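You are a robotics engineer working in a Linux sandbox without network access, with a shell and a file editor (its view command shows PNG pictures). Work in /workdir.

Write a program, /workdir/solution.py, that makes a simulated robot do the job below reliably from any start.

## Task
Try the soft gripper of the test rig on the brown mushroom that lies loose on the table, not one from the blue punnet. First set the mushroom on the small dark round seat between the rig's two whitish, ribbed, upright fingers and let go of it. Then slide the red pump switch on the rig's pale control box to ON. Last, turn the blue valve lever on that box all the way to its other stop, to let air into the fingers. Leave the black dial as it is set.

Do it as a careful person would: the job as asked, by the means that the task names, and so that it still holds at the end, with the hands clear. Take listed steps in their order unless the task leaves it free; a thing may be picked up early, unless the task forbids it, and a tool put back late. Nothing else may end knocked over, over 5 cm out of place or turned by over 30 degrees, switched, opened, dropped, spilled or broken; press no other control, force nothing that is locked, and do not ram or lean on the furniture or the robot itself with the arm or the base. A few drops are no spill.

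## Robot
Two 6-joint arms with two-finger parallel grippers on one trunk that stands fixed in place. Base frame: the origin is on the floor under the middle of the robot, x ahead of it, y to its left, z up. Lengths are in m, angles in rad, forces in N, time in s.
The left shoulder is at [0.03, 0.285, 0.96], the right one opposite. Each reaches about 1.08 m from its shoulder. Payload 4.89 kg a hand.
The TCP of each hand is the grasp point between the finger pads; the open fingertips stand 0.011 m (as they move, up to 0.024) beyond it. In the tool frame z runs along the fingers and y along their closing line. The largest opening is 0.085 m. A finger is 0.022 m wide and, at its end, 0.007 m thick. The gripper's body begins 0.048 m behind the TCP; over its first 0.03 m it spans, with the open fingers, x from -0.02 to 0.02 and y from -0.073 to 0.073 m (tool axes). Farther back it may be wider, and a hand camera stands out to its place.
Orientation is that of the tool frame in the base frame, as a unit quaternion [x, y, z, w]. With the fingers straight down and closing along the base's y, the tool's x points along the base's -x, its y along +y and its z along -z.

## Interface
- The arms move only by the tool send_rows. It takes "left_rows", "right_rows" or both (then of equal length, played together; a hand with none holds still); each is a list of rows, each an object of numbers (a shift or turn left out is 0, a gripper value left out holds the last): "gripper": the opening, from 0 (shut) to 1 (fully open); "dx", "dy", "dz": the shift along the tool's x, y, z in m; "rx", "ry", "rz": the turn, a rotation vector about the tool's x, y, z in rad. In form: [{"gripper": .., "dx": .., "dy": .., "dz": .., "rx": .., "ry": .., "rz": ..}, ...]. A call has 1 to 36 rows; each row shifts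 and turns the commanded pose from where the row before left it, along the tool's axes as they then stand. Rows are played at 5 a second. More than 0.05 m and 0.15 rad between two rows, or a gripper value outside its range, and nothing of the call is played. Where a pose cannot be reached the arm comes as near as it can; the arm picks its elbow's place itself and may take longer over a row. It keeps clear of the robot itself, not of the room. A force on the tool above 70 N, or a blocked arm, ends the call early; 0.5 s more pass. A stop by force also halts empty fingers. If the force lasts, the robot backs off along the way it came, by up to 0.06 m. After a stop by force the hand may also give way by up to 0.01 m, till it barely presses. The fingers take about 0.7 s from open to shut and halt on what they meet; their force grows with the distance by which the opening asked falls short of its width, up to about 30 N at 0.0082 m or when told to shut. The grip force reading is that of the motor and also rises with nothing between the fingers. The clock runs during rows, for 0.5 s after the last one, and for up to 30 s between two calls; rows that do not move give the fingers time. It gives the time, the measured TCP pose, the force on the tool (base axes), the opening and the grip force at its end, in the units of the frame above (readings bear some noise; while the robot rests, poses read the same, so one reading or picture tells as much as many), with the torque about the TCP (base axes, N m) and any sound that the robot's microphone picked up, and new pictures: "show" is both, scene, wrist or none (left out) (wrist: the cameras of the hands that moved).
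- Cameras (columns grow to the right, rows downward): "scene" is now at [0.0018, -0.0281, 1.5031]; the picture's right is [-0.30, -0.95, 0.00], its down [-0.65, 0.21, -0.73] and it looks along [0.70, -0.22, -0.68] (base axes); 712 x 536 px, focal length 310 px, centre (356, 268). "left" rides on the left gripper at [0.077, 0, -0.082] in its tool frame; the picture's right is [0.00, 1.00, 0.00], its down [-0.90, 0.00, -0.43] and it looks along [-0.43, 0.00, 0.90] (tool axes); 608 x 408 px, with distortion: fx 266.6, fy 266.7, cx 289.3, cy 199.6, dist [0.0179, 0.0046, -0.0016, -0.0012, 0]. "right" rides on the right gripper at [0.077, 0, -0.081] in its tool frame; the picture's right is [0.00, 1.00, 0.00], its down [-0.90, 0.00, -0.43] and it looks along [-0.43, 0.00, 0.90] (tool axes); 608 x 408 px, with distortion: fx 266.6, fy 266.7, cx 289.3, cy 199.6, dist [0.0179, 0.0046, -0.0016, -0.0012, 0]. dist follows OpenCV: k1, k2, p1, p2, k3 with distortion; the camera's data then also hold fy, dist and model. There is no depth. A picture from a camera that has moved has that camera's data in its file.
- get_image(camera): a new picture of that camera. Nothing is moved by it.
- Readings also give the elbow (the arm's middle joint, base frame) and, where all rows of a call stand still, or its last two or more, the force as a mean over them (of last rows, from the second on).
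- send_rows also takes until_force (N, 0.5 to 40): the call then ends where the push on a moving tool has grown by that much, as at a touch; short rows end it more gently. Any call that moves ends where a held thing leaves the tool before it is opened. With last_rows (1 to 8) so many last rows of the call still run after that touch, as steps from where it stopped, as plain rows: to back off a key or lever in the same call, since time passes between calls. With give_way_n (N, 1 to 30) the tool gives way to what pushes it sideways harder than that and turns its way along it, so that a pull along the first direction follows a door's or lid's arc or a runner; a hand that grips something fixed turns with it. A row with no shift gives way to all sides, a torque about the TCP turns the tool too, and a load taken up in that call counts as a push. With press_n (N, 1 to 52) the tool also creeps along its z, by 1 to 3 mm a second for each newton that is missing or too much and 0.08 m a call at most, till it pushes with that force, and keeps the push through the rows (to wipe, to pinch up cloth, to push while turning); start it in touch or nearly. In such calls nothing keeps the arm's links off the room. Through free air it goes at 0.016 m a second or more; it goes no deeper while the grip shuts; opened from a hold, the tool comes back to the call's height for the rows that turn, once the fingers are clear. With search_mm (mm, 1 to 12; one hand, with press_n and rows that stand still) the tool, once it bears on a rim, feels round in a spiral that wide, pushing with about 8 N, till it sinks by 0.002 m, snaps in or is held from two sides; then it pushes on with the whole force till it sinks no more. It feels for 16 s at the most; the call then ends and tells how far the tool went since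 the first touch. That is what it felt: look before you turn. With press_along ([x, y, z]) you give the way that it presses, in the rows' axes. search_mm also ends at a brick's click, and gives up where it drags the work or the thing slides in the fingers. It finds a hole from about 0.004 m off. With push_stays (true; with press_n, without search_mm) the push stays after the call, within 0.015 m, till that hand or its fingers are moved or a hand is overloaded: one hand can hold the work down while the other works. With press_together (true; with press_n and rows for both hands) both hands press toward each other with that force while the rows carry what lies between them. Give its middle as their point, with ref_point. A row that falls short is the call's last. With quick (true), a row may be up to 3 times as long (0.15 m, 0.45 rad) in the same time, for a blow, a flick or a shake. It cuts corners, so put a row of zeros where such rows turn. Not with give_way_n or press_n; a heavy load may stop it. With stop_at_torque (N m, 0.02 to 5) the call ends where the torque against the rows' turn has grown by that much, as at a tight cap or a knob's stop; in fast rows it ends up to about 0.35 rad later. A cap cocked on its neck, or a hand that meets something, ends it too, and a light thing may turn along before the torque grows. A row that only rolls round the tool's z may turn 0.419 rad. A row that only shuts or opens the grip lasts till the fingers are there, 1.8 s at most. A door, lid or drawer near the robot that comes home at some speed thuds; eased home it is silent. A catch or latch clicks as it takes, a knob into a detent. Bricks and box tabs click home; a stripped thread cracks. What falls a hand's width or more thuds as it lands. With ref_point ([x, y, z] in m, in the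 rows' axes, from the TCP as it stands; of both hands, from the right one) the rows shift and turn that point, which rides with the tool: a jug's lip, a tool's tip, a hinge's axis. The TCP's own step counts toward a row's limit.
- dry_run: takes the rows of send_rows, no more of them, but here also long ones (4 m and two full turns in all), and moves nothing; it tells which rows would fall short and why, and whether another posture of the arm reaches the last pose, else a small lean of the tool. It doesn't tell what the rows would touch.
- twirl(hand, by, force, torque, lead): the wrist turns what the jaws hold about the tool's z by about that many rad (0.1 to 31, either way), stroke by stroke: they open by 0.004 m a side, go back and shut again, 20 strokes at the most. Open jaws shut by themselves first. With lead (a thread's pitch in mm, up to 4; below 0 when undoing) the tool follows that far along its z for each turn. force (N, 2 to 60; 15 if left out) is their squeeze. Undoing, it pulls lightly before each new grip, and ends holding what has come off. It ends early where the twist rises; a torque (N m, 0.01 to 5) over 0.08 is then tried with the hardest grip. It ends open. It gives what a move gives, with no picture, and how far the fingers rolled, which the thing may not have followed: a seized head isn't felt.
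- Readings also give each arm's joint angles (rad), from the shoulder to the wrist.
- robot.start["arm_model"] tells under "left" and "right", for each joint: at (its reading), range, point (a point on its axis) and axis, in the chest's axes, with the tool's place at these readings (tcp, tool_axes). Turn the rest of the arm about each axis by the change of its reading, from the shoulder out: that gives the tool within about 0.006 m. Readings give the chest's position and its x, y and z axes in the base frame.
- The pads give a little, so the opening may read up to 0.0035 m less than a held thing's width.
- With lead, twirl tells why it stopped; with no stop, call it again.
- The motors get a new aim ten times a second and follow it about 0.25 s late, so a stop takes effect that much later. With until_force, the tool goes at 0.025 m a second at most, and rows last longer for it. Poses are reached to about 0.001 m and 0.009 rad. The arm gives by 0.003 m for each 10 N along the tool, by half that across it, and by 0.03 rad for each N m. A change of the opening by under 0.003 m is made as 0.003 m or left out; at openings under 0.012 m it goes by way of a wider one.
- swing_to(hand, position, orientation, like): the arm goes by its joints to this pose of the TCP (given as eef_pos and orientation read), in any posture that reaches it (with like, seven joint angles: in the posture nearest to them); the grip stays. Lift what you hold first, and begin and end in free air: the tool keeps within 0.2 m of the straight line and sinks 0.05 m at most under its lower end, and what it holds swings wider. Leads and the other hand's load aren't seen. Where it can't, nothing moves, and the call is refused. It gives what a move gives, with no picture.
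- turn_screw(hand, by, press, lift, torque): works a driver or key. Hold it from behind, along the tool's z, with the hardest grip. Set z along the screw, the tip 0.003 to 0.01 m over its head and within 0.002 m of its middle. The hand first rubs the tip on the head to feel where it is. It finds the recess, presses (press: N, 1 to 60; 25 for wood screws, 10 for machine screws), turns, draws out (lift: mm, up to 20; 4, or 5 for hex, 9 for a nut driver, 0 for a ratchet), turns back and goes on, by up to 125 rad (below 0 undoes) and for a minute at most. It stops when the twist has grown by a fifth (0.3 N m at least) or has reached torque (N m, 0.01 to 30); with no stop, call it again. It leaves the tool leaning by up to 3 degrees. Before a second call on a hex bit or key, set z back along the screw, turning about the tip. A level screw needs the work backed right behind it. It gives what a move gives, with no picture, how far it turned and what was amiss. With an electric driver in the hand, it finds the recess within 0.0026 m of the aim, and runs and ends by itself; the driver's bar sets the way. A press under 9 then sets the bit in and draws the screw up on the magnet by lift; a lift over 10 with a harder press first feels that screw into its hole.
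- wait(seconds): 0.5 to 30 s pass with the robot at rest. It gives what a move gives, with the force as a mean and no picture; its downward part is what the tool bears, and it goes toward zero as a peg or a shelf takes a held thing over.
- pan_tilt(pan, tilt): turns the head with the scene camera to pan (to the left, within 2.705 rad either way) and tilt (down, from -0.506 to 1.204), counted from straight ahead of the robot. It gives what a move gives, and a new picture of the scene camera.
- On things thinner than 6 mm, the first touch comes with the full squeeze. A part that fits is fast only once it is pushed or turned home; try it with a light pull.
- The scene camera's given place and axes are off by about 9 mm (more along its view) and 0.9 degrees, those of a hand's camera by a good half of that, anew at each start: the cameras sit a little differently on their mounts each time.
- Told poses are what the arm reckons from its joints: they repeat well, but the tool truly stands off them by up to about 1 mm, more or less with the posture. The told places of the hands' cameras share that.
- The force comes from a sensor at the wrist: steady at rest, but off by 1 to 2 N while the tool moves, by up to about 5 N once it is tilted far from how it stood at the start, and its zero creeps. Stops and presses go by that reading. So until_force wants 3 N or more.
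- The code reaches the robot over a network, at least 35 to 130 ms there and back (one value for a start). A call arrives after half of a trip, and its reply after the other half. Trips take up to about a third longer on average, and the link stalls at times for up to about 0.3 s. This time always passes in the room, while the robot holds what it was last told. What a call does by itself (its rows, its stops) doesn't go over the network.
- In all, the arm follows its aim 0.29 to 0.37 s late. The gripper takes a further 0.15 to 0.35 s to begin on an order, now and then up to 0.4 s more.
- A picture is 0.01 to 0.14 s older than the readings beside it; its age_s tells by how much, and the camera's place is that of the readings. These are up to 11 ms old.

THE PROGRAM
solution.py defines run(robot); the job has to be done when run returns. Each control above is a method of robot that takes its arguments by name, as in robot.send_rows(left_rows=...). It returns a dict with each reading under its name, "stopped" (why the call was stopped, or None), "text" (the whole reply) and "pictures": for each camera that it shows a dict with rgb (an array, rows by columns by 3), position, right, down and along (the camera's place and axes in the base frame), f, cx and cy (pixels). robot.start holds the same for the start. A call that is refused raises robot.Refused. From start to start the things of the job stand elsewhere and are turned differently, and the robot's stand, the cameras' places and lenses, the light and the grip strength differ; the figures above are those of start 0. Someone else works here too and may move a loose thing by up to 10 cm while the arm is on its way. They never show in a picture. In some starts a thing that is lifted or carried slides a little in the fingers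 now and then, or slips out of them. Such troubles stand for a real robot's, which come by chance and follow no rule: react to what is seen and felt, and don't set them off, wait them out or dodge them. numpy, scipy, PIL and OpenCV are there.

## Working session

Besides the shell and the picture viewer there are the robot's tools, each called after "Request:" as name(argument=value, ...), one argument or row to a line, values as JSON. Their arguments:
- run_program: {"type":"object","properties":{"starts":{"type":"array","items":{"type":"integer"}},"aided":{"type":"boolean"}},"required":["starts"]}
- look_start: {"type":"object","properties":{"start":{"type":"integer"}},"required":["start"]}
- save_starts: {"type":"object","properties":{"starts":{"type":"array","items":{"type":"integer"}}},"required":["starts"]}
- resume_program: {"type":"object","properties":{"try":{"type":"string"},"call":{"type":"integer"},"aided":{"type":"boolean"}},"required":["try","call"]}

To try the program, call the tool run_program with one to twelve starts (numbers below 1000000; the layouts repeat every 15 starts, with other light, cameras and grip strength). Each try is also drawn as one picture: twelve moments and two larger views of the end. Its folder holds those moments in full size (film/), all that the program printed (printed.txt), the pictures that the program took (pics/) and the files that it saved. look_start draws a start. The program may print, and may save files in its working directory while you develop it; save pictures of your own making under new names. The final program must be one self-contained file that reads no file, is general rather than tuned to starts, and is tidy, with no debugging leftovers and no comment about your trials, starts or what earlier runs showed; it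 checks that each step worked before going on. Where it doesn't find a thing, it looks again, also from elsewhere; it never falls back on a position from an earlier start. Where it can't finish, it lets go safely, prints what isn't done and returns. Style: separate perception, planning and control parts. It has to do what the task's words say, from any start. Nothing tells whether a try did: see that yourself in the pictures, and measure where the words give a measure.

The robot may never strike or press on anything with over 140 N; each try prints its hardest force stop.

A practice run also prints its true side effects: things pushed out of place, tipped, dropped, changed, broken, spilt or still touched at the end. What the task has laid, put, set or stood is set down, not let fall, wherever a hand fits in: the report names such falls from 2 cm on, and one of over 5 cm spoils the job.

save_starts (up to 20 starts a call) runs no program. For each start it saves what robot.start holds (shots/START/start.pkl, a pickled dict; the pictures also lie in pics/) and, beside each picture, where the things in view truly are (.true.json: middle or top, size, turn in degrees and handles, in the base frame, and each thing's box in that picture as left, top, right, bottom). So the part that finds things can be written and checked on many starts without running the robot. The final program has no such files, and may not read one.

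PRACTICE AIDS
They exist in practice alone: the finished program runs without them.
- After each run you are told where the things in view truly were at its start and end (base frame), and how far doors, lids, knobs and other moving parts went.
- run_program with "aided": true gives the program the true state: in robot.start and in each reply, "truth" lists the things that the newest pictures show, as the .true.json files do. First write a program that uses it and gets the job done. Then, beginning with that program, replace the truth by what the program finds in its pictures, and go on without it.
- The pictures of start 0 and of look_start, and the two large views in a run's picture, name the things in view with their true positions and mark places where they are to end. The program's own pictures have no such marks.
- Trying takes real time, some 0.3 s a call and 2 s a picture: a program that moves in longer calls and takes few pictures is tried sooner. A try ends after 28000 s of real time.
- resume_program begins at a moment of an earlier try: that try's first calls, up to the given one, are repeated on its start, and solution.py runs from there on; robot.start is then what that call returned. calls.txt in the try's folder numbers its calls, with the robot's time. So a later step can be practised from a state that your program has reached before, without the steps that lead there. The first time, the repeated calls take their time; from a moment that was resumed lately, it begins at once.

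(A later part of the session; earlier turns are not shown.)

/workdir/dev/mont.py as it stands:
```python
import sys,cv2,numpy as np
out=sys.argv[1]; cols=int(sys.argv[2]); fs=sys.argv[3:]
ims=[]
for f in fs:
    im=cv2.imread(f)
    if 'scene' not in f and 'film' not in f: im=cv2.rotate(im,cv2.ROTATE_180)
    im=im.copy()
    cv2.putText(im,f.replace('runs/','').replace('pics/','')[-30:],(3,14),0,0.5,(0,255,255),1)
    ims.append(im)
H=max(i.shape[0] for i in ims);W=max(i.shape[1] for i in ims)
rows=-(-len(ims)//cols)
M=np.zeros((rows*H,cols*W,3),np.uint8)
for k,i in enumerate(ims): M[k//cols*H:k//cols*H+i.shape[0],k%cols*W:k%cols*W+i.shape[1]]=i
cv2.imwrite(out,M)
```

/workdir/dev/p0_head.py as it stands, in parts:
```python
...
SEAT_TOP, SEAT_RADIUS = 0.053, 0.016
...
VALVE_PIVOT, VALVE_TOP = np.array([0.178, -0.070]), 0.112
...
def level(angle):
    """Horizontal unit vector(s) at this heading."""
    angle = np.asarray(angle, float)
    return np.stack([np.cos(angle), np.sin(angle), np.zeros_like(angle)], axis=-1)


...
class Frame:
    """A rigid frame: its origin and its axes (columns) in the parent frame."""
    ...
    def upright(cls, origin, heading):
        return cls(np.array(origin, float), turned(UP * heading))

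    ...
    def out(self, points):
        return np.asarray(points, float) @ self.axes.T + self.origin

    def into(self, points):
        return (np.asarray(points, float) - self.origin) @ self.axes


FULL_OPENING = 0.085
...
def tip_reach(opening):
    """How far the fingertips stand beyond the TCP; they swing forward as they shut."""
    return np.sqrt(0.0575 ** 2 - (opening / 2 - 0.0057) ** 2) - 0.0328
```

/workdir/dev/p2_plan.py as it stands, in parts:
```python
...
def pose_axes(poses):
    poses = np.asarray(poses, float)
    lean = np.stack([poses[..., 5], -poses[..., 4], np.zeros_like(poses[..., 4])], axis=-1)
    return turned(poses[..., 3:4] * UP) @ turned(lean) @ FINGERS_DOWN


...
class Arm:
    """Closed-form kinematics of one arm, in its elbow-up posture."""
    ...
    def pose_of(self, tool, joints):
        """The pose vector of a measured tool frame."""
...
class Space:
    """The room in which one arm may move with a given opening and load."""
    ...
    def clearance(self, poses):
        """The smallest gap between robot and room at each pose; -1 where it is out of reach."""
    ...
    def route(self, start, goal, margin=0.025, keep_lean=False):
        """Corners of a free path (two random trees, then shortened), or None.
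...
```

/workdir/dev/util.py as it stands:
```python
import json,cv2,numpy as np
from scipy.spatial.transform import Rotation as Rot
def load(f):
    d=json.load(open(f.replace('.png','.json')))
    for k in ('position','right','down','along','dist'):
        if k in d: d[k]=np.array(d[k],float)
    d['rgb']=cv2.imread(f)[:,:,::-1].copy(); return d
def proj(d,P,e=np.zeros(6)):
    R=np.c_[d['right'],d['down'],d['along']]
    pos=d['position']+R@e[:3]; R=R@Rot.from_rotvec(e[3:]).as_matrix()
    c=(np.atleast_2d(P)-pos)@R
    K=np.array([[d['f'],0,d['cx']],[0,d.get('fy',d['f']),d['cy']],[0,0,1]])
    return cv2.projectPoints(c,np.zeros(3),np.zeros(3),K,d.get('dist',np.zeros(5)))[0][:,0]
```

```bash
cd /workdir; cat > dev/t3.py <<'EOF'
exec(open('dev/p0_head.py').read()+open('dev/p2_plan.py').read())
import pickle,time,json
def truth(s):
    T={}
    for c in ['scene','left','right']:
        for t in json.load(open(f'shots/{s}/pics/000_{c}.true.json'))['things']: T[t['name']]=t
    return T
if __name__=='__main__':
  for s in range(15):
    T=truth(s); st=pickle.load(open(f'shots/{s}/start.pkl','rb'))
    se=T['seat between the soft fingers']; rig=Frame.upright(np.array(se['top'])-[0,0,SEAT_TOP],np.radians(se['yaw']+90))
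    m=np.array(T['brown mushroom']['centre']); m[2]=0.824
    print(s,'mush in rig',rig.into(m).round(3))
    for h in ('left','right'):
        a=Arm(h,st)
        for nm,c,op in (('grasp',m,0.075),('place',rig.out([0,0,SEAT_TOP+0.024]),0.06),('switch',rig.out([0.165,0.078,0.115]),0),('valve',rig.out([0.165,-0.085,0.115]),0)):
            sp=Space(a,rig,[],op,ignore=('switch','valve','box'))
            line=''
            for pitch in (0,0.15,0.3,0.45,0.6,0.75,0.9,1.05):
                P=np.array([[*c,spin,pitch*sg,0] for spin in np.radians(np.arange(-240,241,15)) for sg in (1,-1)])
                P[:,:3]-=0.007*pose_axes(P)[:,:,2]
                cl=sp.clearance(P)
                line+=f' {(cl>0.002).sum():3d}'
            print('   ',h[0],nm.ljust(7),line)
EOF
python3 dev/t3.py
```

```text
0 mush in rig [-0.17   0.093  0.024]
    l grasp      0   0   0   0   0   0   0   0
    l place      0   0   0   0   0   0   0   0
    l switch    44  24  24   5   3   0   0   0
    l valve     44  40  28  23  17   4   1   1
    r grasp      0   0   9  13  11   6   3   2
    r place     20  20   4   4   0   0   0   0
    r switch    44  44  44  30  28  26  25  19
    r valve     44  40  39  36  28  19   8   8
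1 mush in rig [-0.328  0.286  0.024]
    l grasp     46  46  45  38  31  31  16  16
    l place     20  20   4   2   2   0   0   0
    l switch     0   8  16  18  20  18  18  16
    l valve      0   0   0   0   7  10   8   4
    r grasp     44  44  44  44  44  38  17  11
    r place      0   0   0   0   0   0   0   0
    r switch     0   0   0   0   0   0   0   0
    r valve      0   0   0   2   0   0   0   0
2 mush in rig [-0.206 -0.06   0.024]
    l grasp     14   7  10  16  15  10   5   3
    l place     20  20   4   4   2   0   0   0
    l switch    46  46  35  29  27  25  25  19
    l valve      0  14  18  19  15  12   7   4
    r grasp      0   0   0   0   2   2   4   5
    r place      0   0   0   0   0   0   0   0
    r switch     0   0   0   0   0   0   0   0
    r valve      0   0   5   5   0   0   0   0
3 mush in rig [-0.272  0.41   0.024]
    l grasp     46  46  46  45  45  37  13  11
    l place     20  20   2   2   0   0   0   0
    l switch     0   0   0   0   5   7   8   6
    l valve      0   0   0   0   2   3   5   5
    r grasp      0   0   0   0   0   0   0   0
    r place      0   0   0   0   0   0   0   0
    r switch     0   5  13   9   7   7   0   0
    r valve     44  40  38  23  12   2   0   0
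4 mush in rig [-0.187  0.034  0.024]
    l grasp      0   0   0   0   0   0   0   0
    l place      0   0   0   0   0   0   0   0
    l switch    44  24  24   5   3   0   0   0
    l valve     44  40  28  23  17   4   1   1
    r grasp      0   0   8  10   8   2   1   1
    r place     20  20   4   4   0   0   0   0
    r switch    44  44  44  30  28  26  25  19
    r valve     44  40  39  36  28  19   8   8
5 mush in rig [-0.295  0.48   0.024]
    l grasp     44  44  44  44  44  34  12  10
    l place     20  20   2   2   0   0   0   0
    l switch     0   0   0   0   5   7   8   6
    l valve      0   0   0   0   2   3   5   5
    r grasp      0   0   0   0   0   0   0   0
    r place      0   0   0   0   0   0   0   0
    r switch     0   5  13   9   7   7   0   0
    r valve     44  40  38  23  12   2   0   0
6 mush in rig [-0.229  0.192  0.024]
    l grasp      0   0   0   0   0   0   0   0
    l place      0   0   0   0   0   0   0   0
    l switch    44  44  34   5   3   0   0   0
    l valve     44  40  28  21  17   9   2   1
    r grasp      0   0   0   9  10   6   3   1
    r place     20  20   4   4   0   0   0   0
    r switch    44  44  44  30  28  26  24  24
    r valve     44  40  38  35  28  19   8   8
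7 mush in rig [-0.18   0.286  0.024]
    l grasp     46  46  45  45  40  33  18  17
    l place     20  20   2   2   2   0   0   0
    l switch     0   0  12  16  16  14  14  16
    l valve      0   0   0   0   0   6   6   3
    r grasp     44  44  44  44  44  36  10   5
    r place      0   0   0   0   2   0   0   0
    r switch     0   0   0   0   0   2   6   4
    r valve      0   0   0   0   0   0   0   0
8 mush in rig [-0.127  0.412  0.024]
    l grasp      0   0   0   0   0   0   0   0
    l place      0   0   0   0   0   0   0   0
    l switch    44  44  44  19  14   2   0   0
    l valve     44  40  28  23  17  11   4   3
    r grasp      0   0  12  16  16  16   7   3
    r place     20  20   4   4   0   0   0   0
    r switch    46  46  46  30  27  25  25  25
    r valve     46  42  39  36  29  18   9   9
9 mush in rig [-0.313  0.352  0.024]
    l grasp     44  44  32  30  28  27  16  16
    l place     20  20   4   4   2   0   0   0
    l switch    44  28  24  24  24  22  20  16
    l valve      0   0   0  11  15  12   8   4
    r grasp     46  45  45  45  45  36  13  10
    r place      0   0   0   0   0   0   0   0
    r switch     0   0   0   0   0   0   0   0
    r valve      0   0   0   3   0   0   0   0
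10 mush in rig [-0.321  0.655  0.024]
    l grasp     46  27  27  25  25  25  14  14
    l place     20  20   4   2   2   0   0   0
    l switch     0  16  20  20  20  18  18  14
    l valve      0   0   0   3   9  11   7   4
    r grasp      0   0   8  14  16  16   7   3
    r place      0   0   0   0   2   0   0   0
    r switch     0   0   2   4   4   4   4   2
    r valve      0   0   0   0   0   0   0   0
11 mush in rig [-0.33   0.332  0.024]
    l grasp     46  45  32  28  27  27  15  15
    l place     20  20   4   4   2   0   0   0
    l switch    44  28  24  24  24  22  20  16
    l valve      0   0   0  11  15  12   8   4
    r grasp     46  46  45  45  45  39  15  11
    r place      0   0   0   0   0   0   0   0
    r switch     0   0   0   0   0   0   0   0
    r valve      0   0   0   3   0   0   0   0
12 mush in rig [-0.189  0.429  0.024]
    l grasp     46  46  46  45  37  33  17  17
    l place     20  20   2   2   2   0   0   0
    l switch     0   0  12  16  16  14  14  16
    l valve      0   0   0   0   0   6   6   3
    r grasp     46  46  43  33  31  27  10   8
    r place      0   0   0   0   2   0   0   0
    r switch     0   0   0   0   0   2   6   4
    r valve      0   0   0   0   0   0   0   0
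13 mush in rig [-0.247  0.255  0.024]
    l grasp      0   0   0   0   0   0   0   0
    l place      0   0   0   0   0   0   0   0
    l switch    44  44  44  19   5   0   0   0
    l valve     46  41  33  24  17  10   4   4
    r grasp      0   0   0   0   0   1   1   0
    r place     20  20   4   4   0   0   0   0
    r switch    46  46  46  31  27  25  25  25
    r valve     46  42  40  36  28  18   9   8
14 mush in rig [-0.318  0.119  0.024]
    l grasp     46  46  45  45  33  29  15  14
    l place     20  20   4   4   2   0   0   0
    l switch    46  46  35  29  27  25  25  19
    l valve      0  14  18  19  15  12   7   4
    r grasp     44  40  32  31  28  24  11  10
    r place      0   0   0   0   0   0   0   0
    r switch     0   0   0   0   0   0   0   0
    r valve      0   0   5   5   0   0   0   0
```

```bash
cd /workdir; cat > dev/p3_ctrl.py <<'EOF'

# ======================================================================
# Control
# ======================================================================

ROW_KEYS = ("dx", "dy", "dz", "rx", "ry", "rz")
ROWS_PER_CALL = 36


def paced(corners, speed):
    """One pose per row along a polyline, easing into and out of `speed` (m/s)."""
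    corners = np.array(corners)
    legs = np.diff(corners, axis=0)
    stride = speed / 5
    cost = np.maximum(np.linalg.norm(legs[:, :3], axis=1) / stride,
                      np.abs(legs[:, 3:]).sum(axis=1) / min(0.13, 4 * stride))
    marks = np.r_[0.0, np.cumsum(cost + 1e-9)]
    count = int(np.ceil(marks[-1])) + 2
    shares = np.minimum(np.minimum(np.arange(1, count + 1), np.arange(count, 0, -1)), 3)
    stops = np.r_[0.0, np.cumsum(shares)] * marks[-1] / shares.sum()
    return np.stack([np.interp(stops, marks, column) for column in corners.T], axis=1)


def rows_through(poses):
    """The tool-frame steps that lead through these poses."""
    axes = pose_axes(poses)
    rows = []
    for k in range(len(poses) - 1):
        shift = (poses[k + 1, :3] - poses[k, :3]) @ axes[k]
        turn = Rotation.from_matrix(axes[k].T @ axes[k + 1]).as_rotvec()
        rows.append(dict(zip(ROW_KEYS, map(float, np.r_[shift, turn]))))
    return rows


class Hand:
    """Moves one arm and its gripper, and keeps its newest readings."""

    def __init__(self, robot, name, readings):
        self.robot, self.name, self.readings = robot, name, readings
        self.arm = Arm(name, robot.start)
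        self.mount = np.zeros(6)

    def reading(self, key):
        return np.array(self.readings[f"{self.name}_{key}"], float)

    @property
    def tool(self):
        return Frame(self.reading("eef_pos"), Rotation.from_quat(self.reading("orientation")).as_matrix())

    @property
    def pose(self):
        return self.arm.pose_of(self.tool, self.reading("joint angles"))

    @property
    def opening(self):
        return float(np.clip(self.reading("gripper_width"), 0.0, FULL_OPENING))

    def play(self, rows, **options):
        """Send rows; returns why they were stopped, or None."""
        for first in range(0, len(rows), ROWS_PER_CALL):
            reply = self.robot.send_rows(**{f"{self.name}_rows": rows[first:first + ROWS_PER_CALL]}, **options)
            self.readings.update(reply)
            if reply["stopped"]:
                return reply["stopped"]
        return None

    def follow(self, corners, speed=0.2, **options):
        return self.play(rows_through(paced([self.pose, *corners], speed)), **options)

    def set_opening(self, opening):
        return self.play([{"gripper": float(np.clip(opening / FULL_OPENING, 0.0, 1.0))}] * 2)

    def rest(self, seconds=0.5):
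        """Stand still; returns the mean force on the tool."""
        self.readings.update(self.robot.wait(seconds=seconds))
        return self.reading("contact_force")

EOF
cat > dev/logbot.py <<'EOF'

class LogRobot:
    """dev only: logs each call, stores pictures with readings and truth"""
    STD=('eef_pos','orientation','contact_force','ft_torque','gripper_width','grip_force','joint angles','elbow')
    def __init__(s,r):
        s.r=r; s.start=r.start; s.Refused=r.Refused; s.T={}; s.n=0; s.last=dict(r.start); s.shots=[]; s.note(r.start)
    def note(s,rep):
        s.last.update(rep)
        for t in rep.get('truth',[]) or []: s.T[t['name']]=t
        for c,p in (rep.get('pictures') or {}).items():
            s.shots.append(dict(n=s.n,cam=c,readings={k:v for k,v in s.last.items() if k not in('pictures','truth','text')},truth=dict(s.T)))
            import pickle
            pickle.dump(s.shots,open('shots.pkl','wb'))
    def __getattr__(s,name):
        def call(**kw):
            rep=getattr(s.r,name)(**kw); s.n+=1; s.note(rep)
            hs=[h for h in('left','right') if h+'_rows' in kw]
            if hs: s.hs=hs
            o=f'  #{s.n} {name} '+str({k:(len(v) if k.endswith('t_rows') else v) for k,v in kw.items()})
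            if 'time' in rep:
                o+=f" t={rep['time']}"
                for h in s.__dict__.get('hs',[]): o+=f" p={rep[h+'_eef_pos']} F={rep[h+'_contact_force']} w={rep[h+'_gripper_width']} g={rep[h+'_grip_force']}"
            if name!='get_image':
                ex=[l for l in rep['text'].split('\n') if not l.split(':')[0].endswith(s.STD) and not l.startswith(('time','chest','head pan')) and 'joints allow' not in l]
                if ex: o+=' | '+' | '.join(ex)
            print(o); return rep
        return call
EOF
cat > dev/e2.py <<'EOF'
def run(robot):
    robot=LogRobot(robot); T=robot.T
    rd=dict(robot.start); L,R=Hand(robot,'left',rd),Hand(robot,'right',rd)
    for h in (L,R):
        p=h.pose; p[2]=1.33; h.follow([p,h.arm.park])
    robot.get_image(camera='scene')
    se=T['seat between the soft fingers']; rig=Frame.upright(np.array(se['top'])-[0,0,SEAT_TOP],np.radians(se['yaw']+90))
    h=L
    def pic(c=None):
        robot.get_image(camera=c or h.name); print('      ',{k:T['brown mushroom'][k] for k in('centre','tilt','yaw','foot_top_z')},T['air pump switch']['now'],T['air valve']['now'])
    def go(p,**kw):
        p=np.array(p,float); path=Space(h.arm,rig,[],h.opening).route(h.pose,p); print('route',len(path)); h.follow(path[1:],**kw); print('   err',(h.pose-p).round(4))
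    m=np.array(T['brown mushroom']['centre']); m[2]=0.824
    print(robot.dry_run(left_rows=[{'dx':-0.3,'dz':0.2},{'dx':-0.5}]))
    print(robot.dry_run(left_rows=[{'dx':-0.1,'dz':0.2}]))
    go([*rig.out([0.06,0,0.16]),0,0.2,0]); pic()
    go([*(m+[0,0,0.1]),-1.57,0.0,0]); pic()
    go([*(m+[0,0.06,0.03]),-1.57,0.8,0]); pic()
    go([*(m+[0,0.03,0.025]),-1.57,0.75,0]); pic()
    go([*(m+[0,0,0.06]),-1.57,0.0,0]); pic()
    h.follow([np.r_[m+[0,0,0.007],-1.57,0,0]],0.06); pic()
    h.set_opening(0.056); h.set_opening(0.047); h.rest(); pic()
    h.follow([np.r_[m+[0,0,0.05],-1.57,0,0]],0.06); h.rest(); pic()
    c=rig.out([0,0,SEAT_TOP+0.031])
    h.follow([np.r_[c+[-0.08,0,0.015],-1.57,0,0],np.r_[c+[0,0,0.012],-1.57,0,0]],0.12); h.rest(); pic()
    h.follow([np.r_[c+[0,0,-0.004],-1.57,0,0]],0.006,until_force=3); h.rest(); pic()
    h.set_opening(0.065); pic()
    h.follow([np.r_[c+[0,0,0.08],-1.57,0,0]],0.06); pic()
    h.set_opening(0)
    # switch
    o=np.array([-1.57,0,0.35]); z=pose_axes(np.r_[0,0,0,o])[:,2]; print(z)
    def tip(u,v,w): return np.r_[rig.out([u,v,w])-tip_reach(0)*z,o]
    go(tip(0.14,0.078,0.13)); pic()
    h.follow([tip(0.14,0.078,0.096)],0.03); h.rest(); pic()
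    for k in range(14):
        s=h.follow([tip(0.144+0.002*k,0.078,0.096)],0.02); f=h.rest()
        if k%3==0: pic()
        if np.linalg.norm(f)>15: break
    pic()
    h.follow([tip(0.15,0.078,0.097),tip(0.15,0.078,0.14)],0.04); pic()
    o=np.array([-0.7,0.65,0]); z=pose_axes(np.r_[0,0,0,o])[:,2]
    def arc(a,w=0.104):
        p=np.r_[VALVE_PIVOT,0]+0.024*level(a)-0.014*level(a+np.pi/2); return tip(p[0],p[1],w)
    go(arc(np.radians(118),0.14)); pic()
    h.follow([arc(np.radians(118))],0.03,until_force=5); h.rest(); pic()
    for k,a in enumerate(range(124,260,6)):
        s=h.follow([arc(np.radians(a))],0.02); f=h.rest(); print('a',a)
        if k%2==0: pic()
        if np.linalg.norm(f)>18: break
    pic()
    h.follow([arc(np.radians(a-15)),arc(np.radians(a-15),0.14)],0.04); pic()
    go([*rig.out([0.06,0,0.16]),0,0.2,0]); h.set_opening(0.085); pic()
EOF
cat dev/p0_head.py dev/p2_plan.py dev/p3_ctrl.py dev/logbot.py dev/e2.py > solution.py
```

```text
(no output)
```

Request:
run_program(
  starts=[1],
  aided=true,
)

```text
start 1: the program ran to its end; ended at 168 s after 138 calls; force stops 0; side effects: none; picture: runs/003_start1/film.png
truly, at the start (base frame, m): brown mushroom middle [0.377, 0.186, 0.819], turned 75.0 degrees; seat between the soft fingers top [0.705, -0.1, 0.853], turned -90.0 degrees; air pump switch middle [0.867, -0.022, 0.897], slid to 0.0 (shut 0.0, open 0.016); air valve middle [0.875, -0.16, 0.901], turned to -50.0 degrees (shut -50.0, open 50.0); tester lever middle [0.602, -0.33, 1.122], turned to -0.0 degrees (shut 0.0, open 90.0); force gauge middle [0.511, -0.28, 1.042], slid to -0.0 (shut 0.0, open 0.065); gauge zero key middle [0.478, -0.296, 0.995], slid to -0.0 (shut 0.0, open 0.002); gauge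 power key middle [0.478, -0.264, 0.995], slid to -0.0 (shut 0.0, open 0.002); right soft finger tip middle [0.705, -0.146, 0.908], turned to -0.0 degrees (shut 0.0, open 40.0); right soft finger upper link middle [0.705, -0.147, 0.885], turned to -0.1 degrees (shut 0.0, open 40.0); right soft finger lower link middle [0.705, -0.147, 0.862], turned to -0.1 degrees (shut 0.0, open 40.0); left soft finger tip middle [0.705, -0.054, 0.908], turned to -0.0 degrees (shut 0.0, open 40.0)
truly, at the end (base frame, m): brown mushroom middle [0.449, 0.199, 0.818], turned 87.0 degrees; seat between the soft fingers top [0.705, -0.1, 0.853], turned -90.0 degrees; air pump switch middle [0.883, -0.022, 0.897], slid to 0.0158 (shut 0.0, open 0.016); air valve middle [0.875, -0.18, 0.901], turned to 50.0 degrees (shut -50.0, open 50.0); right soft finger tip middle [0.705, -0.112, 0.901], turned to 12.2 degrees (shut 0.0, open 40.0); left soft finger tip middle [0.705, -0.089, 0.901], turned to 12.4 degrees (shut 0.0, open 40.0); left soft finger upper link middle [0.705, -0.073, 0.884], turned to 11.9 degrees (shut 0.0, open 40.0); right soft finger upper link middle [0.705, -0.127, 0.884], turned to 11.7 degrees (shut 0.0, open 40.0); left soft finger lower link middle [0.705, -0.062, 0.863], turned to 11.4 degrees (shut 0.0, open 40.0); right soft finger lower link middle [0.705, -0.138, 0.863], turned to 11.1 degrees (shut 0.0, open 40.0); pressure regulator middle [0.873, -0.095, 0.898], turned to 120.0 degrees (shut 0.0, open 270.0); left soft finger root middle [0.705, -0.055, 0.84], turned to 10.7 degrees (shut 0.0, open 40.0); right soft finger root middle [0.705, -0.145, 0.84], turned to 10.4 degrees (shut 0.0, open 40.0); air hose middle [0.775, -0.145, 0.821]; gauge needle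 middle [0.918, -0.059, 0.931], turned to 119.8 degrees (shut 0.0, open 270.0); finger rig cord middle [0.859, -0.288, 0.818]
truly, parts that move: air pump switch slides from 0 (shut) to 16 (open) mm: 0 at the start, 0 to 16 on the way, 15.8 at the end; air valve turns from -50 (shut) to 50 (open) degrees: -50 at the start, -50 to 50 on the way, 50 at the end; tester lever turns from 0 (shut) to 90 (open) degrees: -0 at the start, -0 to -0 on the way, -0 at the end; force gauge slides from 0 (shut) to 65 (open) mm: -0 at the start, -0 to -0 on the way, -0 at the end; gauge zero key slides from 0 (shut) to 2 (open) mm: -0 at the start, -0 to -0 on the way, -0 at the end; gauge power key slides from 0 (shut) to 2 (open) mm: -0 at the start, -0 to -0 on the way, -0 at the end; right soft finger tip turns from 0 (shut) to 40 (open) degrees: -0 at the start, -0 to 12.2 on the way, 12.2 at the end; right soft finger upper link turns from 0 (shut) to 40 (open) degrees: -0.1 at the start, -0.1 to 11.7 on the way, 11.7 at the end
: [-0.05, 0.05, 0.1]
a 220
  #122 get_image {'camera': 'left'}
       {'centre': [0.449, 0.199, 0.818], 'tilt': 52, 'yaw': 87.0, 'foot_top_z': [0.784, 0.852]} 0.0158 39.5
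  #123 send_rows {'left_rows': 3} t=150.4 p=[0.8454, -0.168, 0.9239] F=[-1.0, -0.3, 0.6] w=0.0 g=21.3 | heard: click
  #124 wait {'seconds': 0.5} t=151.6 p=[0.8454, -0.1679, 0.9239] F=[-1.0, -0.5, 0.9] w=0.0 g=21.2 | left_mean force: [-1.11, -0.2, 0.74] | right_mean force: [-0.02, -0.01, 0.1]
a 226
  #125 send_rows {'left_rows': 3} t=152.9 p=[0.8457, -0.1705, 0.9232] F=[-1.9, 0.4, 0.4] w=0.0 g=16.2
  #126 wait {'seconds': 0.5} t=154.1 p=[0.8457, -0.1705, 0.9232] F=[-1.4, 0.2, 0.7] w=0.0 g=16.2 | left_mean force: [-1.72, 0.36, 0.65] | right_mean force: [0.01, -0.03, 0.08]
a 232
  #127 get_image {'camera': 'left'}
       {'centre': [0.449, 0.199, 0.818], 'tilt': 52, 'yaw': 87.0, 'foot_top_z': [0.784, 0.852]} 0.0158 50.0
  #128 send_rows {'left_rows': 3} t=155.7 p=[0.8456, -0.1707, 0.9232] F=[-7.7, 8.8, 0.3] w=0.0 g=16.2
  #129 wait {'seconds': 0.5} t=156.8 p=[0.8456, -0.1707, 0.9232] F=[-7.2, 8.9, 0.7] w=0.0 g=16.2 | left_mean force: [-7.49, 8.84, 0.68] | right_mean force: [0.0, 0.01, 0.09]
a 238
  #130 send_rows {'left_rows': 4} t=158.4 p=[0.8458, -0.1709, 0.9234] F=[-21.9, 24.0, 1.3] w=0.0 g=15.9
  #131 wait {'seconds': 0.5} t=159.6 p=[0.8458, -0.1709, 0.9234] F=[-22.1, 24.1, 1.3] w=0.0 g=16.2 | left_mean force: [-21.96, 24.12, 1.17] | right_mean force: [-0.04, 0.03, 0.1]
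a 244
  #132 get_image {'camera': 'left'}
       {'centre': [0.449, 0.199, 0.818], 'tilt': 52, 'yaw': 87.0, 'foot_top_z': [0.784, 0.852]} 0.0158 50.0
  #133 get_image {'camera': 'left'}
       {'centre': [0.449, 0.199, 0.818], 'tilt': 52, 'yaw': 87.0, 'foot_top_z': [0.784, 0.852]} 0.0158 50.0
  #134 send_rows {'left_rows': 7} t=162.1 p=[0.849, -0.177, 0.9593] F=[-1.1, -0.6, 0.7] w=0.0 g=20.8
  #135 get_image {'camera': 'left'}
       {'centre': [0.449, 0.199, 0.818], 'tilt': 52, 'yaw': 87.0, 'foot_top_z': [0.784, 0.852]} 0.0158 50.0
route 2
  #136 send_rows {'left_rows': 12} t=165.4 p=[0.7651, -0.1001, 0.9601] F=[-0.2, -0.7, 0.5] w=0.0 g=21.5
   err [ 0.0001 -0.0001  0.0001 -0.006   0.0043  0.0046]
  #137 send_rows {'left_rows': 2} t=167.6 p=[0.7651, -0.1001, 0.9601] F=[-0.4, -0.4, 1.0] w=0.0851 g=0.1 | left_mean force: [-0.49, -0.49, 0.69] | right_mean force: [0.36, 0.15, 0.07]
  #138 get_image {'camera': 'left'}
       {'centre': [0.449, 0.199, 0.818], 'tilt': 52, 'yaw': 87.0, 'foot_top_z': [0.784, 0.852]} 0.0158 50.0
```

```bash
cd /workdir; sed -e 's/| right_mean force.*//' runs/003_start1/printed.txt | head -58 | cut -c1-330; echo ...; sed -e 's/| right_mean force.*//' runs/003_start1/printed.txt | tail -n +59 | grep -v get_image | grep -E "wait|heard|centre" | sed -e "s/{'seconds': 0.5}//; s/{'centre.*}//; s/F=.*g=/ /" | head -75
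```

```text
  #1 send_rows {'left_rows': 14} t=3.6 p=[0.4005, 0.52, 1.3302] F=[-0.1, -0.1, 0.0] w=0.0851 g=0.0
  #2 send_rows {'right_rows': 11} t=6.5 p=[0.3999, -0.5208, 1.3303] F=[-0.1, 0.7, 0.0] w=0.0851 g=0.1
  #3 get_image {'camera': 'scene'}
  #4 dry_run {'left_rows': 2} | left hand would fall short: row 2 (row 2: joint 3 at its end (1 is at the shoulder); short by 0.329 m and 0.0 rad; no clear posture reaches the last pose from here)
{'stopped': None, 'text': 'left hand would fall short: row 2 (row 2: joint 3 at its end (1 is at the shoulder); short by 0.329 m and 0.0 rad; no clear posture reaches the last pose from here)', 'left hand would fall short': 'row 2 (row 2: joint 3 at its end (1 is at the shoulder); short by 0.329 m and 0.0 rad; no clear posture r
  #5 dry_run {'left_rows': 1} | every row is in reach
{'stopped': None, 'text': 'every row is in reach', 'every row is in reach': '', 'truth': [{'name': 'brown mushroom', 'centre': [0.377, 0.186, 0.819], 'size': [0.049, 0.048, 0.038], 'yaw': 75.0, 'tilt': 0, 'foot_top_z': [0.8, 0.838]}, {'name': 'seat between the soft fingers', 'top': [0.705, -0.1, 0.853], 'size': [0.056, 0.056], '
route 2
  #6 send_rows {'left_rows': 23} t=12.5 p=[0.7649, -0.0998, 0.9593] F=[-0.2, -0.3, 0.7] w=0.0851 g=0.1
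   err [-0.0001  0.0002 -0.0007  0.004   0.0003  0.0016]
  #7 get_image {'camera': 'left'}
       {'centre': [0.377, 0.186, 0.819], 'tilt': 0, 'yaw': 75.0, 'foot_top_z': [0.8, 0.838]} 0.0 -50.0
route 2
  #8 send_rows {'left_rows': 16} t=16.6 p=[0.3778, 0.1873, 0.9238] F=[0.3, 0.4, 0.4] w=0.0851 g=0.1
   err [ 0.0008  0.0013 -0.0002 -0.0065  0.0014  0.0042]
  #9 get_image {'camera': 'left'}
       {'centre': [0.377, 0.186, 0.819], 'tilt': 0, 'yaw': 75.0, 'foot_top_z': [0.8, 0.838]} 0.0 -50.0
route 2
  #10 send_rows {'left_rows': 9} t=19.4 p=[0.3772, 0.2462, 0.8545] F=[-1.7, -0.3, -0.3] w=0.0851 g=0.1
   err [ 0.0002  0.0002  0.0005  0.0053  0.0007 -0.0039]
  #11 get_image {'camera': 'left'}
       {'centre': [0.439, 0.209, 0.819], 'tilt': 48, 'yaw': 83.0, 'foot_top_z': [0.781, 0.857]} 0.0 -50.0
route 2
  #12 send_rows {'left_rows': 3} t=20.9 p=[0.3767, 0.2161, 0.8488] F=[-1.4, -0.2, -0.3] w=0.0851 g=0.0
   err [-0.0003  0.0001 -0.0002 -0.0008  0.0013 -0.0014]
  #13 get_image {'camera': 'left'}
       {'centre': [0.443, 0.196, 0.818], 'tilt': 52, 'yaw': 86.0, 'foot_top_z': [0.784, 0.852]} 0.0 -50.0
route 2
  #14 send_rows {'left_rows': 8} t=23.5 p=[0.3766, 0.1861, 0.8834] F=[0.0, 0.0, 0.3] w=0.0851 g=0.2
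   err [-0.0004  0.0001 -0.0006  0.002  -0.0057  0.    ]
  #15 get_image {'camera': 'left'}
       {'centre': [0.443, 0.197, 0.818], 'tilt': 52, 'yaw': 86.0, 'foot_top_z': [0.784, 0.852]} 0.0 -50.0
  #16 send_rows {'left_rows': 7} t=25.9 p=[0.3771, 0.1853, 0.831] F=[-0.6, 0.5, 0.3] w=0.0851 g=0.0
  #17 get_image {'camera': 'left'}
       {'centre': [0.449, 0.199, 0.818], 'tilt': 52, 'yaw': 87.0, 'foot_top_z': [0.784, 0.852]} 0.0 -50.0
  #18 send_rows {'left_rows': 2} t=27.6 p=[0.3774, 0.1853, 0.8312] F=[-0.2, 0.4, 0.1] w=0.0564 g=0.0 | left_mean force: [-0.34, 0.33, -0.02] 
  #19 send_rows {'left_rows': 2} t=29.0 p=[0.3774, 0.1854, 0.8312] F=[-0.2, 0.5, -0.1] w=0.0471 g=0.1 | left_mean force: [-0.31, 0.33, -0.02] 
  #20 wait {'seconds': 0.5} t=30.2 p=[0.3774, 0.1853, 0.8312] F=[-0.4, 0.3, 0.3] w=0.0471 g=0.1 | left_mean force: [-0.33, 0.33, -0.05] 
  #21 get_image {'camera': 'left'}
       {'centre': [0.449, 0.199, 0.818], 'tilt': 52, 'yaw': 87.0, 'foot_top_z': [0.784, 0.852]} 0.0 -50.0
  #22 send_rows {'left_rows': 6} t=32.4 p=[0.3762, 0.1861, 0.874] F=[0.0, -0.1, -0.1] w=0.0471 g=0.0
  #23 wait {'seconds': 0.5} t=33.6 p=[0.3763, 0.1861, 0.8739] F=[-0.1, 0.3, -0.3] w=0.0471 g=0.0 | left_mean force: [-0.07, 0.15, -0.33] 
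  #24 get_image {'camera': 'left'}
       {'centre': [0.449, 0.199, 0.818], 'tilt': 52, 'yaw': 87.0, 'foot_top_z': [0.784, 0.852]} 0.0 -50.0
  #25 send_rows {'left_rows': 22} t=39.0 p=[0.7033, -0.1016, 0.8962] F=[-0.8, 0.3, 0.2] w=0.0471 g=0.1
  #26 wait {'seconds': 0.5} t=40.1 p=[0.7032, -0.1016, 0.8965] F=[-0.6, 0.4, 0.3] w=0.0471 g=0.1 | left_mean force: [-0.65, 0.21, -0.1] 
  #27 get_image {'camera': 'left'}
       {'centre': [0.449, 0.199, 0.818], 'tilt': 52, 'yaw': 87.0, 'foot_top_z': [0.784, 0.852]} 0.0 -50.0
  #28 send_rows {'left_rows': 16, 'until_force': 3} t=44.3 p=[0.7052, -0.1005, 0.8795] F=[-0.4, 0.0, 0.1] w=0.0471 g=0.0
  #29 wait {'seconds': 0.5} t=45.4 p=[0.7052, -0.1005, 0.8795] F=[-0.5, -0.1, 0.1] w=0.0471 g=0.1 | left_mean force: [-0.46, -0.08, 0.09] 
  #30 get_image {'camera': 'left'}
       {'centre': [0.449, 0.199, 0.818], 'tilt': 52, 'yaw': 87.0, 'foot_top_z': [0.784, 0.852]} 0.0 -50.0
  #31 send_rows {'left_rows': 2} t=47.2 p=[0.7049, -0.1003, 0.8791] F=[-0.1, -0.2, 0.1] w=0.0652 g=0.1 | left_mean force: [-0.2, 0.03, 0.12] 
  #32 get_image {'camera': 'left'}
       {'centre': [0.449, 0.199, 0.818], 'tilt': 52, 'yaw': 87.0, 'foot_top_z': [0.784, 0.852]} 0.0 -50.0
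  #33 send_rows {'left_rows': 10} t=50.1 p=[0.7047, -0.1007, 0.9646] F=[0.2, 0.1, 0.2] w=0.0652 g=0.1
  #34 get_image {'camera': 'left'}
       {'centre': [0.449, 0.199, 0.818], 'tilt': 52, 'yaw': 87.0, 'foot_top_z': [0.784, 0.852]} 0.0 -50.0
...
        0.0 -50.0
  #39 wait  t=58.0 p=[0.8366, -0.0226, 0.9186]  21.0 | left_mean force: [-0.41, 0.01, 0.84] 
        0.0 -50.0
  #42 wait  t=60.9 p=[0.8405, -0.0214, 0.919]  21.4 | left_mean force: [-0.75, -0.09, 0.97] 
        0.0 -50.0
  #45 wait  t=63.6 p=[0.8425, -0.0226, 0.9192]  21.3 | left_mean force: [-0.47, -0.07, 0.94] 
  #47 wait  t=66.1 p=[0.8444, -0.0223, 0.9187]  20.8 | left_mean force: [-0.73, 0.06, 1.19] 
  #49 wait  t=68.6 p=[0.8461, -0.0214, 0.9195]  21.3 | left_mean force: [-1.57, -1.38, 2.39] 
        0.0004 -50.0
  #52 wait  t=71.4 p=[0.8489, -0.0221, 0.9197]  21.4 | left_mean force: [-1.46, 1.23, 3.49] 
  #54 wait  t=74.0 p=[0.8504, -0.022, 0.9197]  20.4 | left_mean force: [-1.38, 0.01, 4.76] 
  #56 wait  t=76.7 p=[0.8527, -0.0223, 0.9197]  20.9 | left_mean force: [-0.64, 0.06, 4.64] 
        0.0068 -50.0
  #59 wait  t=79.5 p=[0.8547, -0.0219, 0.9196]  21.0 | left_mean force: [-1.14, 0.17, 5.95] 
  #61 wait  t=82.0 p=[0.8567, -0.0221, 0.9194]  21.1 | left_mean force: [-1.18, 0.41, 7.97] 
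  #63 wait  t=84.5 p=[0.8584, -0.0219, 0.9196]  20.7 | left_mean force: [-0.84, 0.55, 8.67] 
        0.0125 -50.0
  #65 send_rows {'left_rows': 3} t=86.1 p=[0.861, -0.0222, 0.9196]  20.8 | heard: click
  #66 wait  t=87.2 p=[0.861, -0.0222, 0.9195]  20.5 | left_mean force: [-0.15, 0.67, 9.15] 
  #68 wait  t=89.8 p=[0.8619, -0.0222, 0.9192]  21.0 | left_mean force: [-3.03, 1.15, 9.3] 
  #70 wait  t=92.4 p=[0.862, -0.0223, 0.9192]  20.8 | left_mean force: [-11.0, 2.32, 10.55] 
        0.016 -50.0
        0.016 -50.0
        0.0158 -50.0
        0.0158 -50.0
  #78 wait  t=103.8 p=[0.8731, -0.1329, 0.9236]  21.0 | left_mean force: [-0.27, 0.51, 1.55] 
        0.0158 -48.3
  #81 wait  t=106.5 p=[0.8701, -0.1331, 0.9235]  21.0 | left_mean force: [-0.87, 0.2, 0.77] 
        0.0158 -44.4
  #84 wait  t=109.2 p=[0.8665, -0.1332, 0.9237]  21.6 | left_mean force: [-0.35, 0.43, 0.53] 
  #86 wait  t=111.8 p=[0.8637, -0.1331, 0.923]  21.2 | left_mean force: [-0.68, 0.06, 1.08] 
        0.0158 -37.2
  #89 wait  t=114.5 p=[0.862, -0.1349, 0.9232]  20.8 | left_mean force: [-0.99, -0.14, 0.95] 
  #91 wait  t=117.1 p=[0.8584, -0.136, 0.9237]  21.0 | left_mean force: [-1.1, -0.3, 1.19] 
        0.0158 -27.2
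  #94 wait  t=119.8 p=[0.8564, -0.137, 0.9238]  21.0 | left_mean force: [-0.9, 0.38, 0.95] 
  #96 wait  t=122.3 p=[0.8538, -0.1392, 0.9228]  21.1 | left_mean force: [-0.75, -0.07, 1.1] 
        0.0158 -16.7
  #99 wait  t=125.0 p=[0.8519, -0.141, 0.9238]  20.6 | left_mean force: [-0.68, 0.01, 0.58] 
  #101 wait  t=127.5 p=[0.8498, -0.1434, 0.9237]  21.2 | left_mean force: [-1.23, -0.11, 0.9] 
        0.0158 -6.6
  #103 send_rows {'left_rows': 3} t=129.1 p=[0.8479, -0.1459, 0.9229]  20.8 | heard: click
  #104 wait  t=130.2 p=[0.848, -0.1458, 0.9231]  21.2 | left_mean force: [-1.07, -0.33, 0.71] 
  #106 wait  t=132.8 p=[0.8472, -0.1475, 0.9231]  20.8 | left_mean force: [-0.48, 1.52, 0.52] 
        0.0158 2.5
  #109 wait  t=135.5 p=[0.8453, -0.1517, 0.9239]  20.9 | left_mean force: [-1.05, 0.78, 0.97] 
  #111 wait  t=138.0 p=[0.8443, -0.1533, 0.924]  20.9 | left_mean force: [-0.79, 1.06, 0.84] 
        0.0158 16.1
  #114 wait  t=140.7 p=[0.8445, -0.1567, 0.9235]  20.7 | left_mean force: [-1.21, 0.53, 0.48] 
  #116 wait  t=143.5 p=[0.8438, -0.1592, 0.923]  20.5 | left_mean force: [-1.13, 0.0, 1.25] 
        0.0158 29.2
  #119 wait  t=146.2 p=[0.8439, -0.1622, 0.9228]  21.5 | left_mean force: [-1.07, 1.22, 0.94] 
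  #121 wait  t=148.8 p=[0.8442, -0.1653, 0.9236]  21.1 | left_mean force: [-1.25, 0.05, 1.16] 
        0.0158 39.5
  #123 send_rows {'left_rows': 3} t=150.4 p=[0.8454, -0.168, 0.9239]  21.3 | heard: click
  #124 wait  t=151.6 p=[0.8454, -0.1679, 0.9239]  21.2 | left_mean force: [-1.11, -0.2, 0.74] 
  #126 wait  t=154.1 p=[0.8457, -0.1705, 0.9232]  16.2 | left_mean force: [-1.72, 0.36, 0.65] 
        0.0158 50.0
  #129 wait  t=156.8 p=[0.8456, -0.1707, 0.9232]  16.2 | left_mean force: [-7.49, 8.84, 0.68] 
  #131 wait  t=159.6 p=[0.8458, -0.1709, 0.9234]  16.2 | left_mean force: [-21.96, 24.12, 1.17] 
        0.0158 50.0
        0.0158 50.0
        0.0158 50.0
        0.0158 50.0
```

```bash
cd /workdir; ls runs/003_start1/pics/*.png | head -20; P=runs/003_start1/pics; python3 dev/mont.py pics/a.png 3 $(ls $P/*left.png | sed -n '3,7p;$p')
```

```text
runs/003_start1/pics/000_left.png
runs/003_start1/pics/000_right.png
runs/003_start1/pics/000_scene.png
runs/003_start1/pics/004_scene.png
runs/003_start1/pics/009_left.png
runs/003_start1/pics/011_left.png
runs/003_start1/pics/014_left.png
runs/003_start1/pics/016_left.png
runs/003_start1/pics/018_left.png
runs/003_start1/pics/021_left.png
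runs/003_start1/pics/025_left.png
runs/003_start1/pics/029_left.png
runs/003_start1/pics/033_left.png
runs/003_start1/pics/037_left.png
runs/003_start1/pics/039_left.png
runs/003_start1/pics/042_left.png
runs/003_start1/pics/045_left.png
runs/003_start1/pics/049_left.png
runs/003_start1/pics/052_left.png
runs/003_start1/pics/061_left.png
```

View /workdir/pics/a.png

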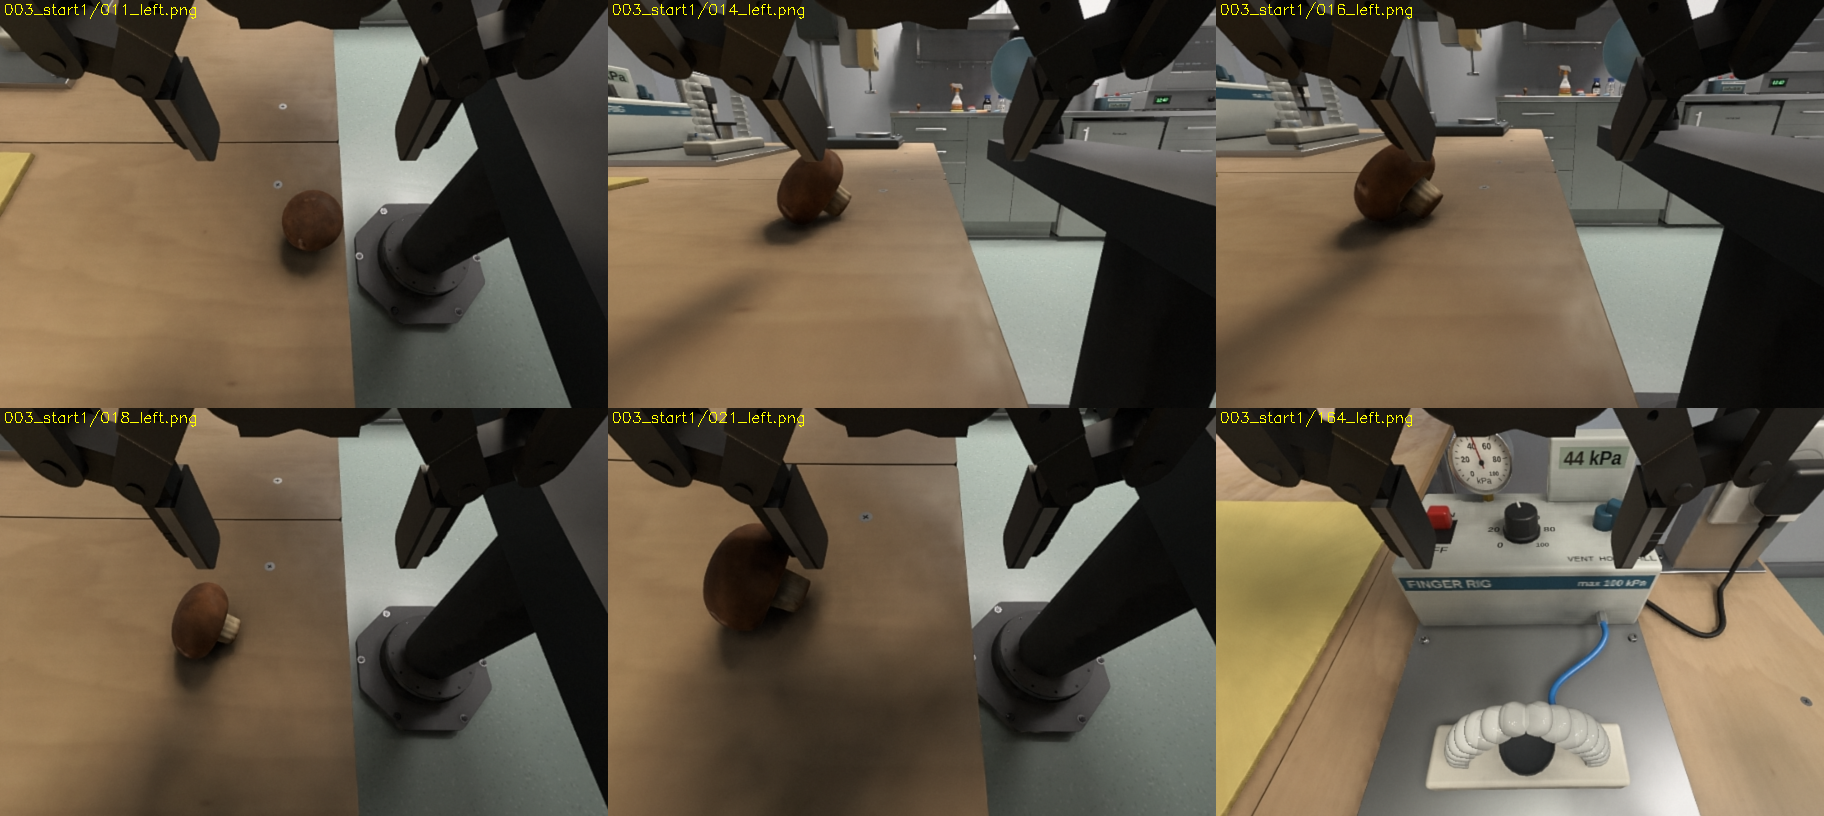

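```bash
cd /workdir; cat > dev/t4.py <<'EOF'
import sys; sys.path.insert(0,'dev')
from util import *
import itertools
E=np.array([-0.00458, -0.00205, -0.01173, -0.01084, -0.0046, 0.00581])
S=np.array([0.705,-0.1,0.8])
out=[]
for f,c in [('003_start1/pics/049_left',[0.162,0.078,0.097]),('003_start1/pics/061_left',[0.162,0.078,0.097]),('002_start1/pics/039_left',[0.162,0.078,0.097]),('002_start1/pics/046_left',[0.162,0.078,0.097]),('002_start1/pics/046_left',[0.17,-0.06,0.1]),('002_start1/pics/018_left',[0.17,-0.06,0.1]),('003_start1/pics/092_left',[0.17,-0.06,0.1]),('002_start1/pics/046_left',[0,0,0.05])]:
    import glob,os
    p='runs/'+f+'.png'
    if not os.path.exists(p): p=sorted(x for x in glob.glob('runs/003_start1/pics/*left.png') if x>p)[0]
    d=load(p); q=proj(d,S+c,E)[0]; r=np.linalg.norm(S+c-d['position']); k=r*32
    M=np.array([[-k,0,200+k*q[0]],[0,-k,200+k*q[1]]])
    im=cv2.warpAffine((255*(d['rgb'][:,:,::-1]/255.)**0.7).astype(np.uint8),M,(400,400),flags=cv2.INTER_CUBIC)
    P=[[0.162+a,0.078+b,z] for a in(-.006,.006) for b in(-.007,.007) for z in (0.089,0.104)]
    P+=[[0.016*np.cos(t),0.016*np.sin(t),0.053] for t in np.arange(0,6.28,.4)]
    a=np.radians(130); P+=[[0.178+l*np.cos(a)-w*np.sin(a),-0.07+l*np.sin(a)+w*np.cos(a),z] for l in(0,0.034) for w in(-.005,.005) for z in (0.1,0.112)]
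    for x in proj(d,S+np.array(P),E): cv2.circle(im,tuple((M@np.r_[x,1]).astype(int)),1,(0,255,0),-1)
    out.append(im)
cv2.imwrite('pics/a.png',np.vstack([np.hstack(out[:4]),np.hstack(out[4:])]))
EOF
python3 dev/t4.py
```

```text
(no output)
```

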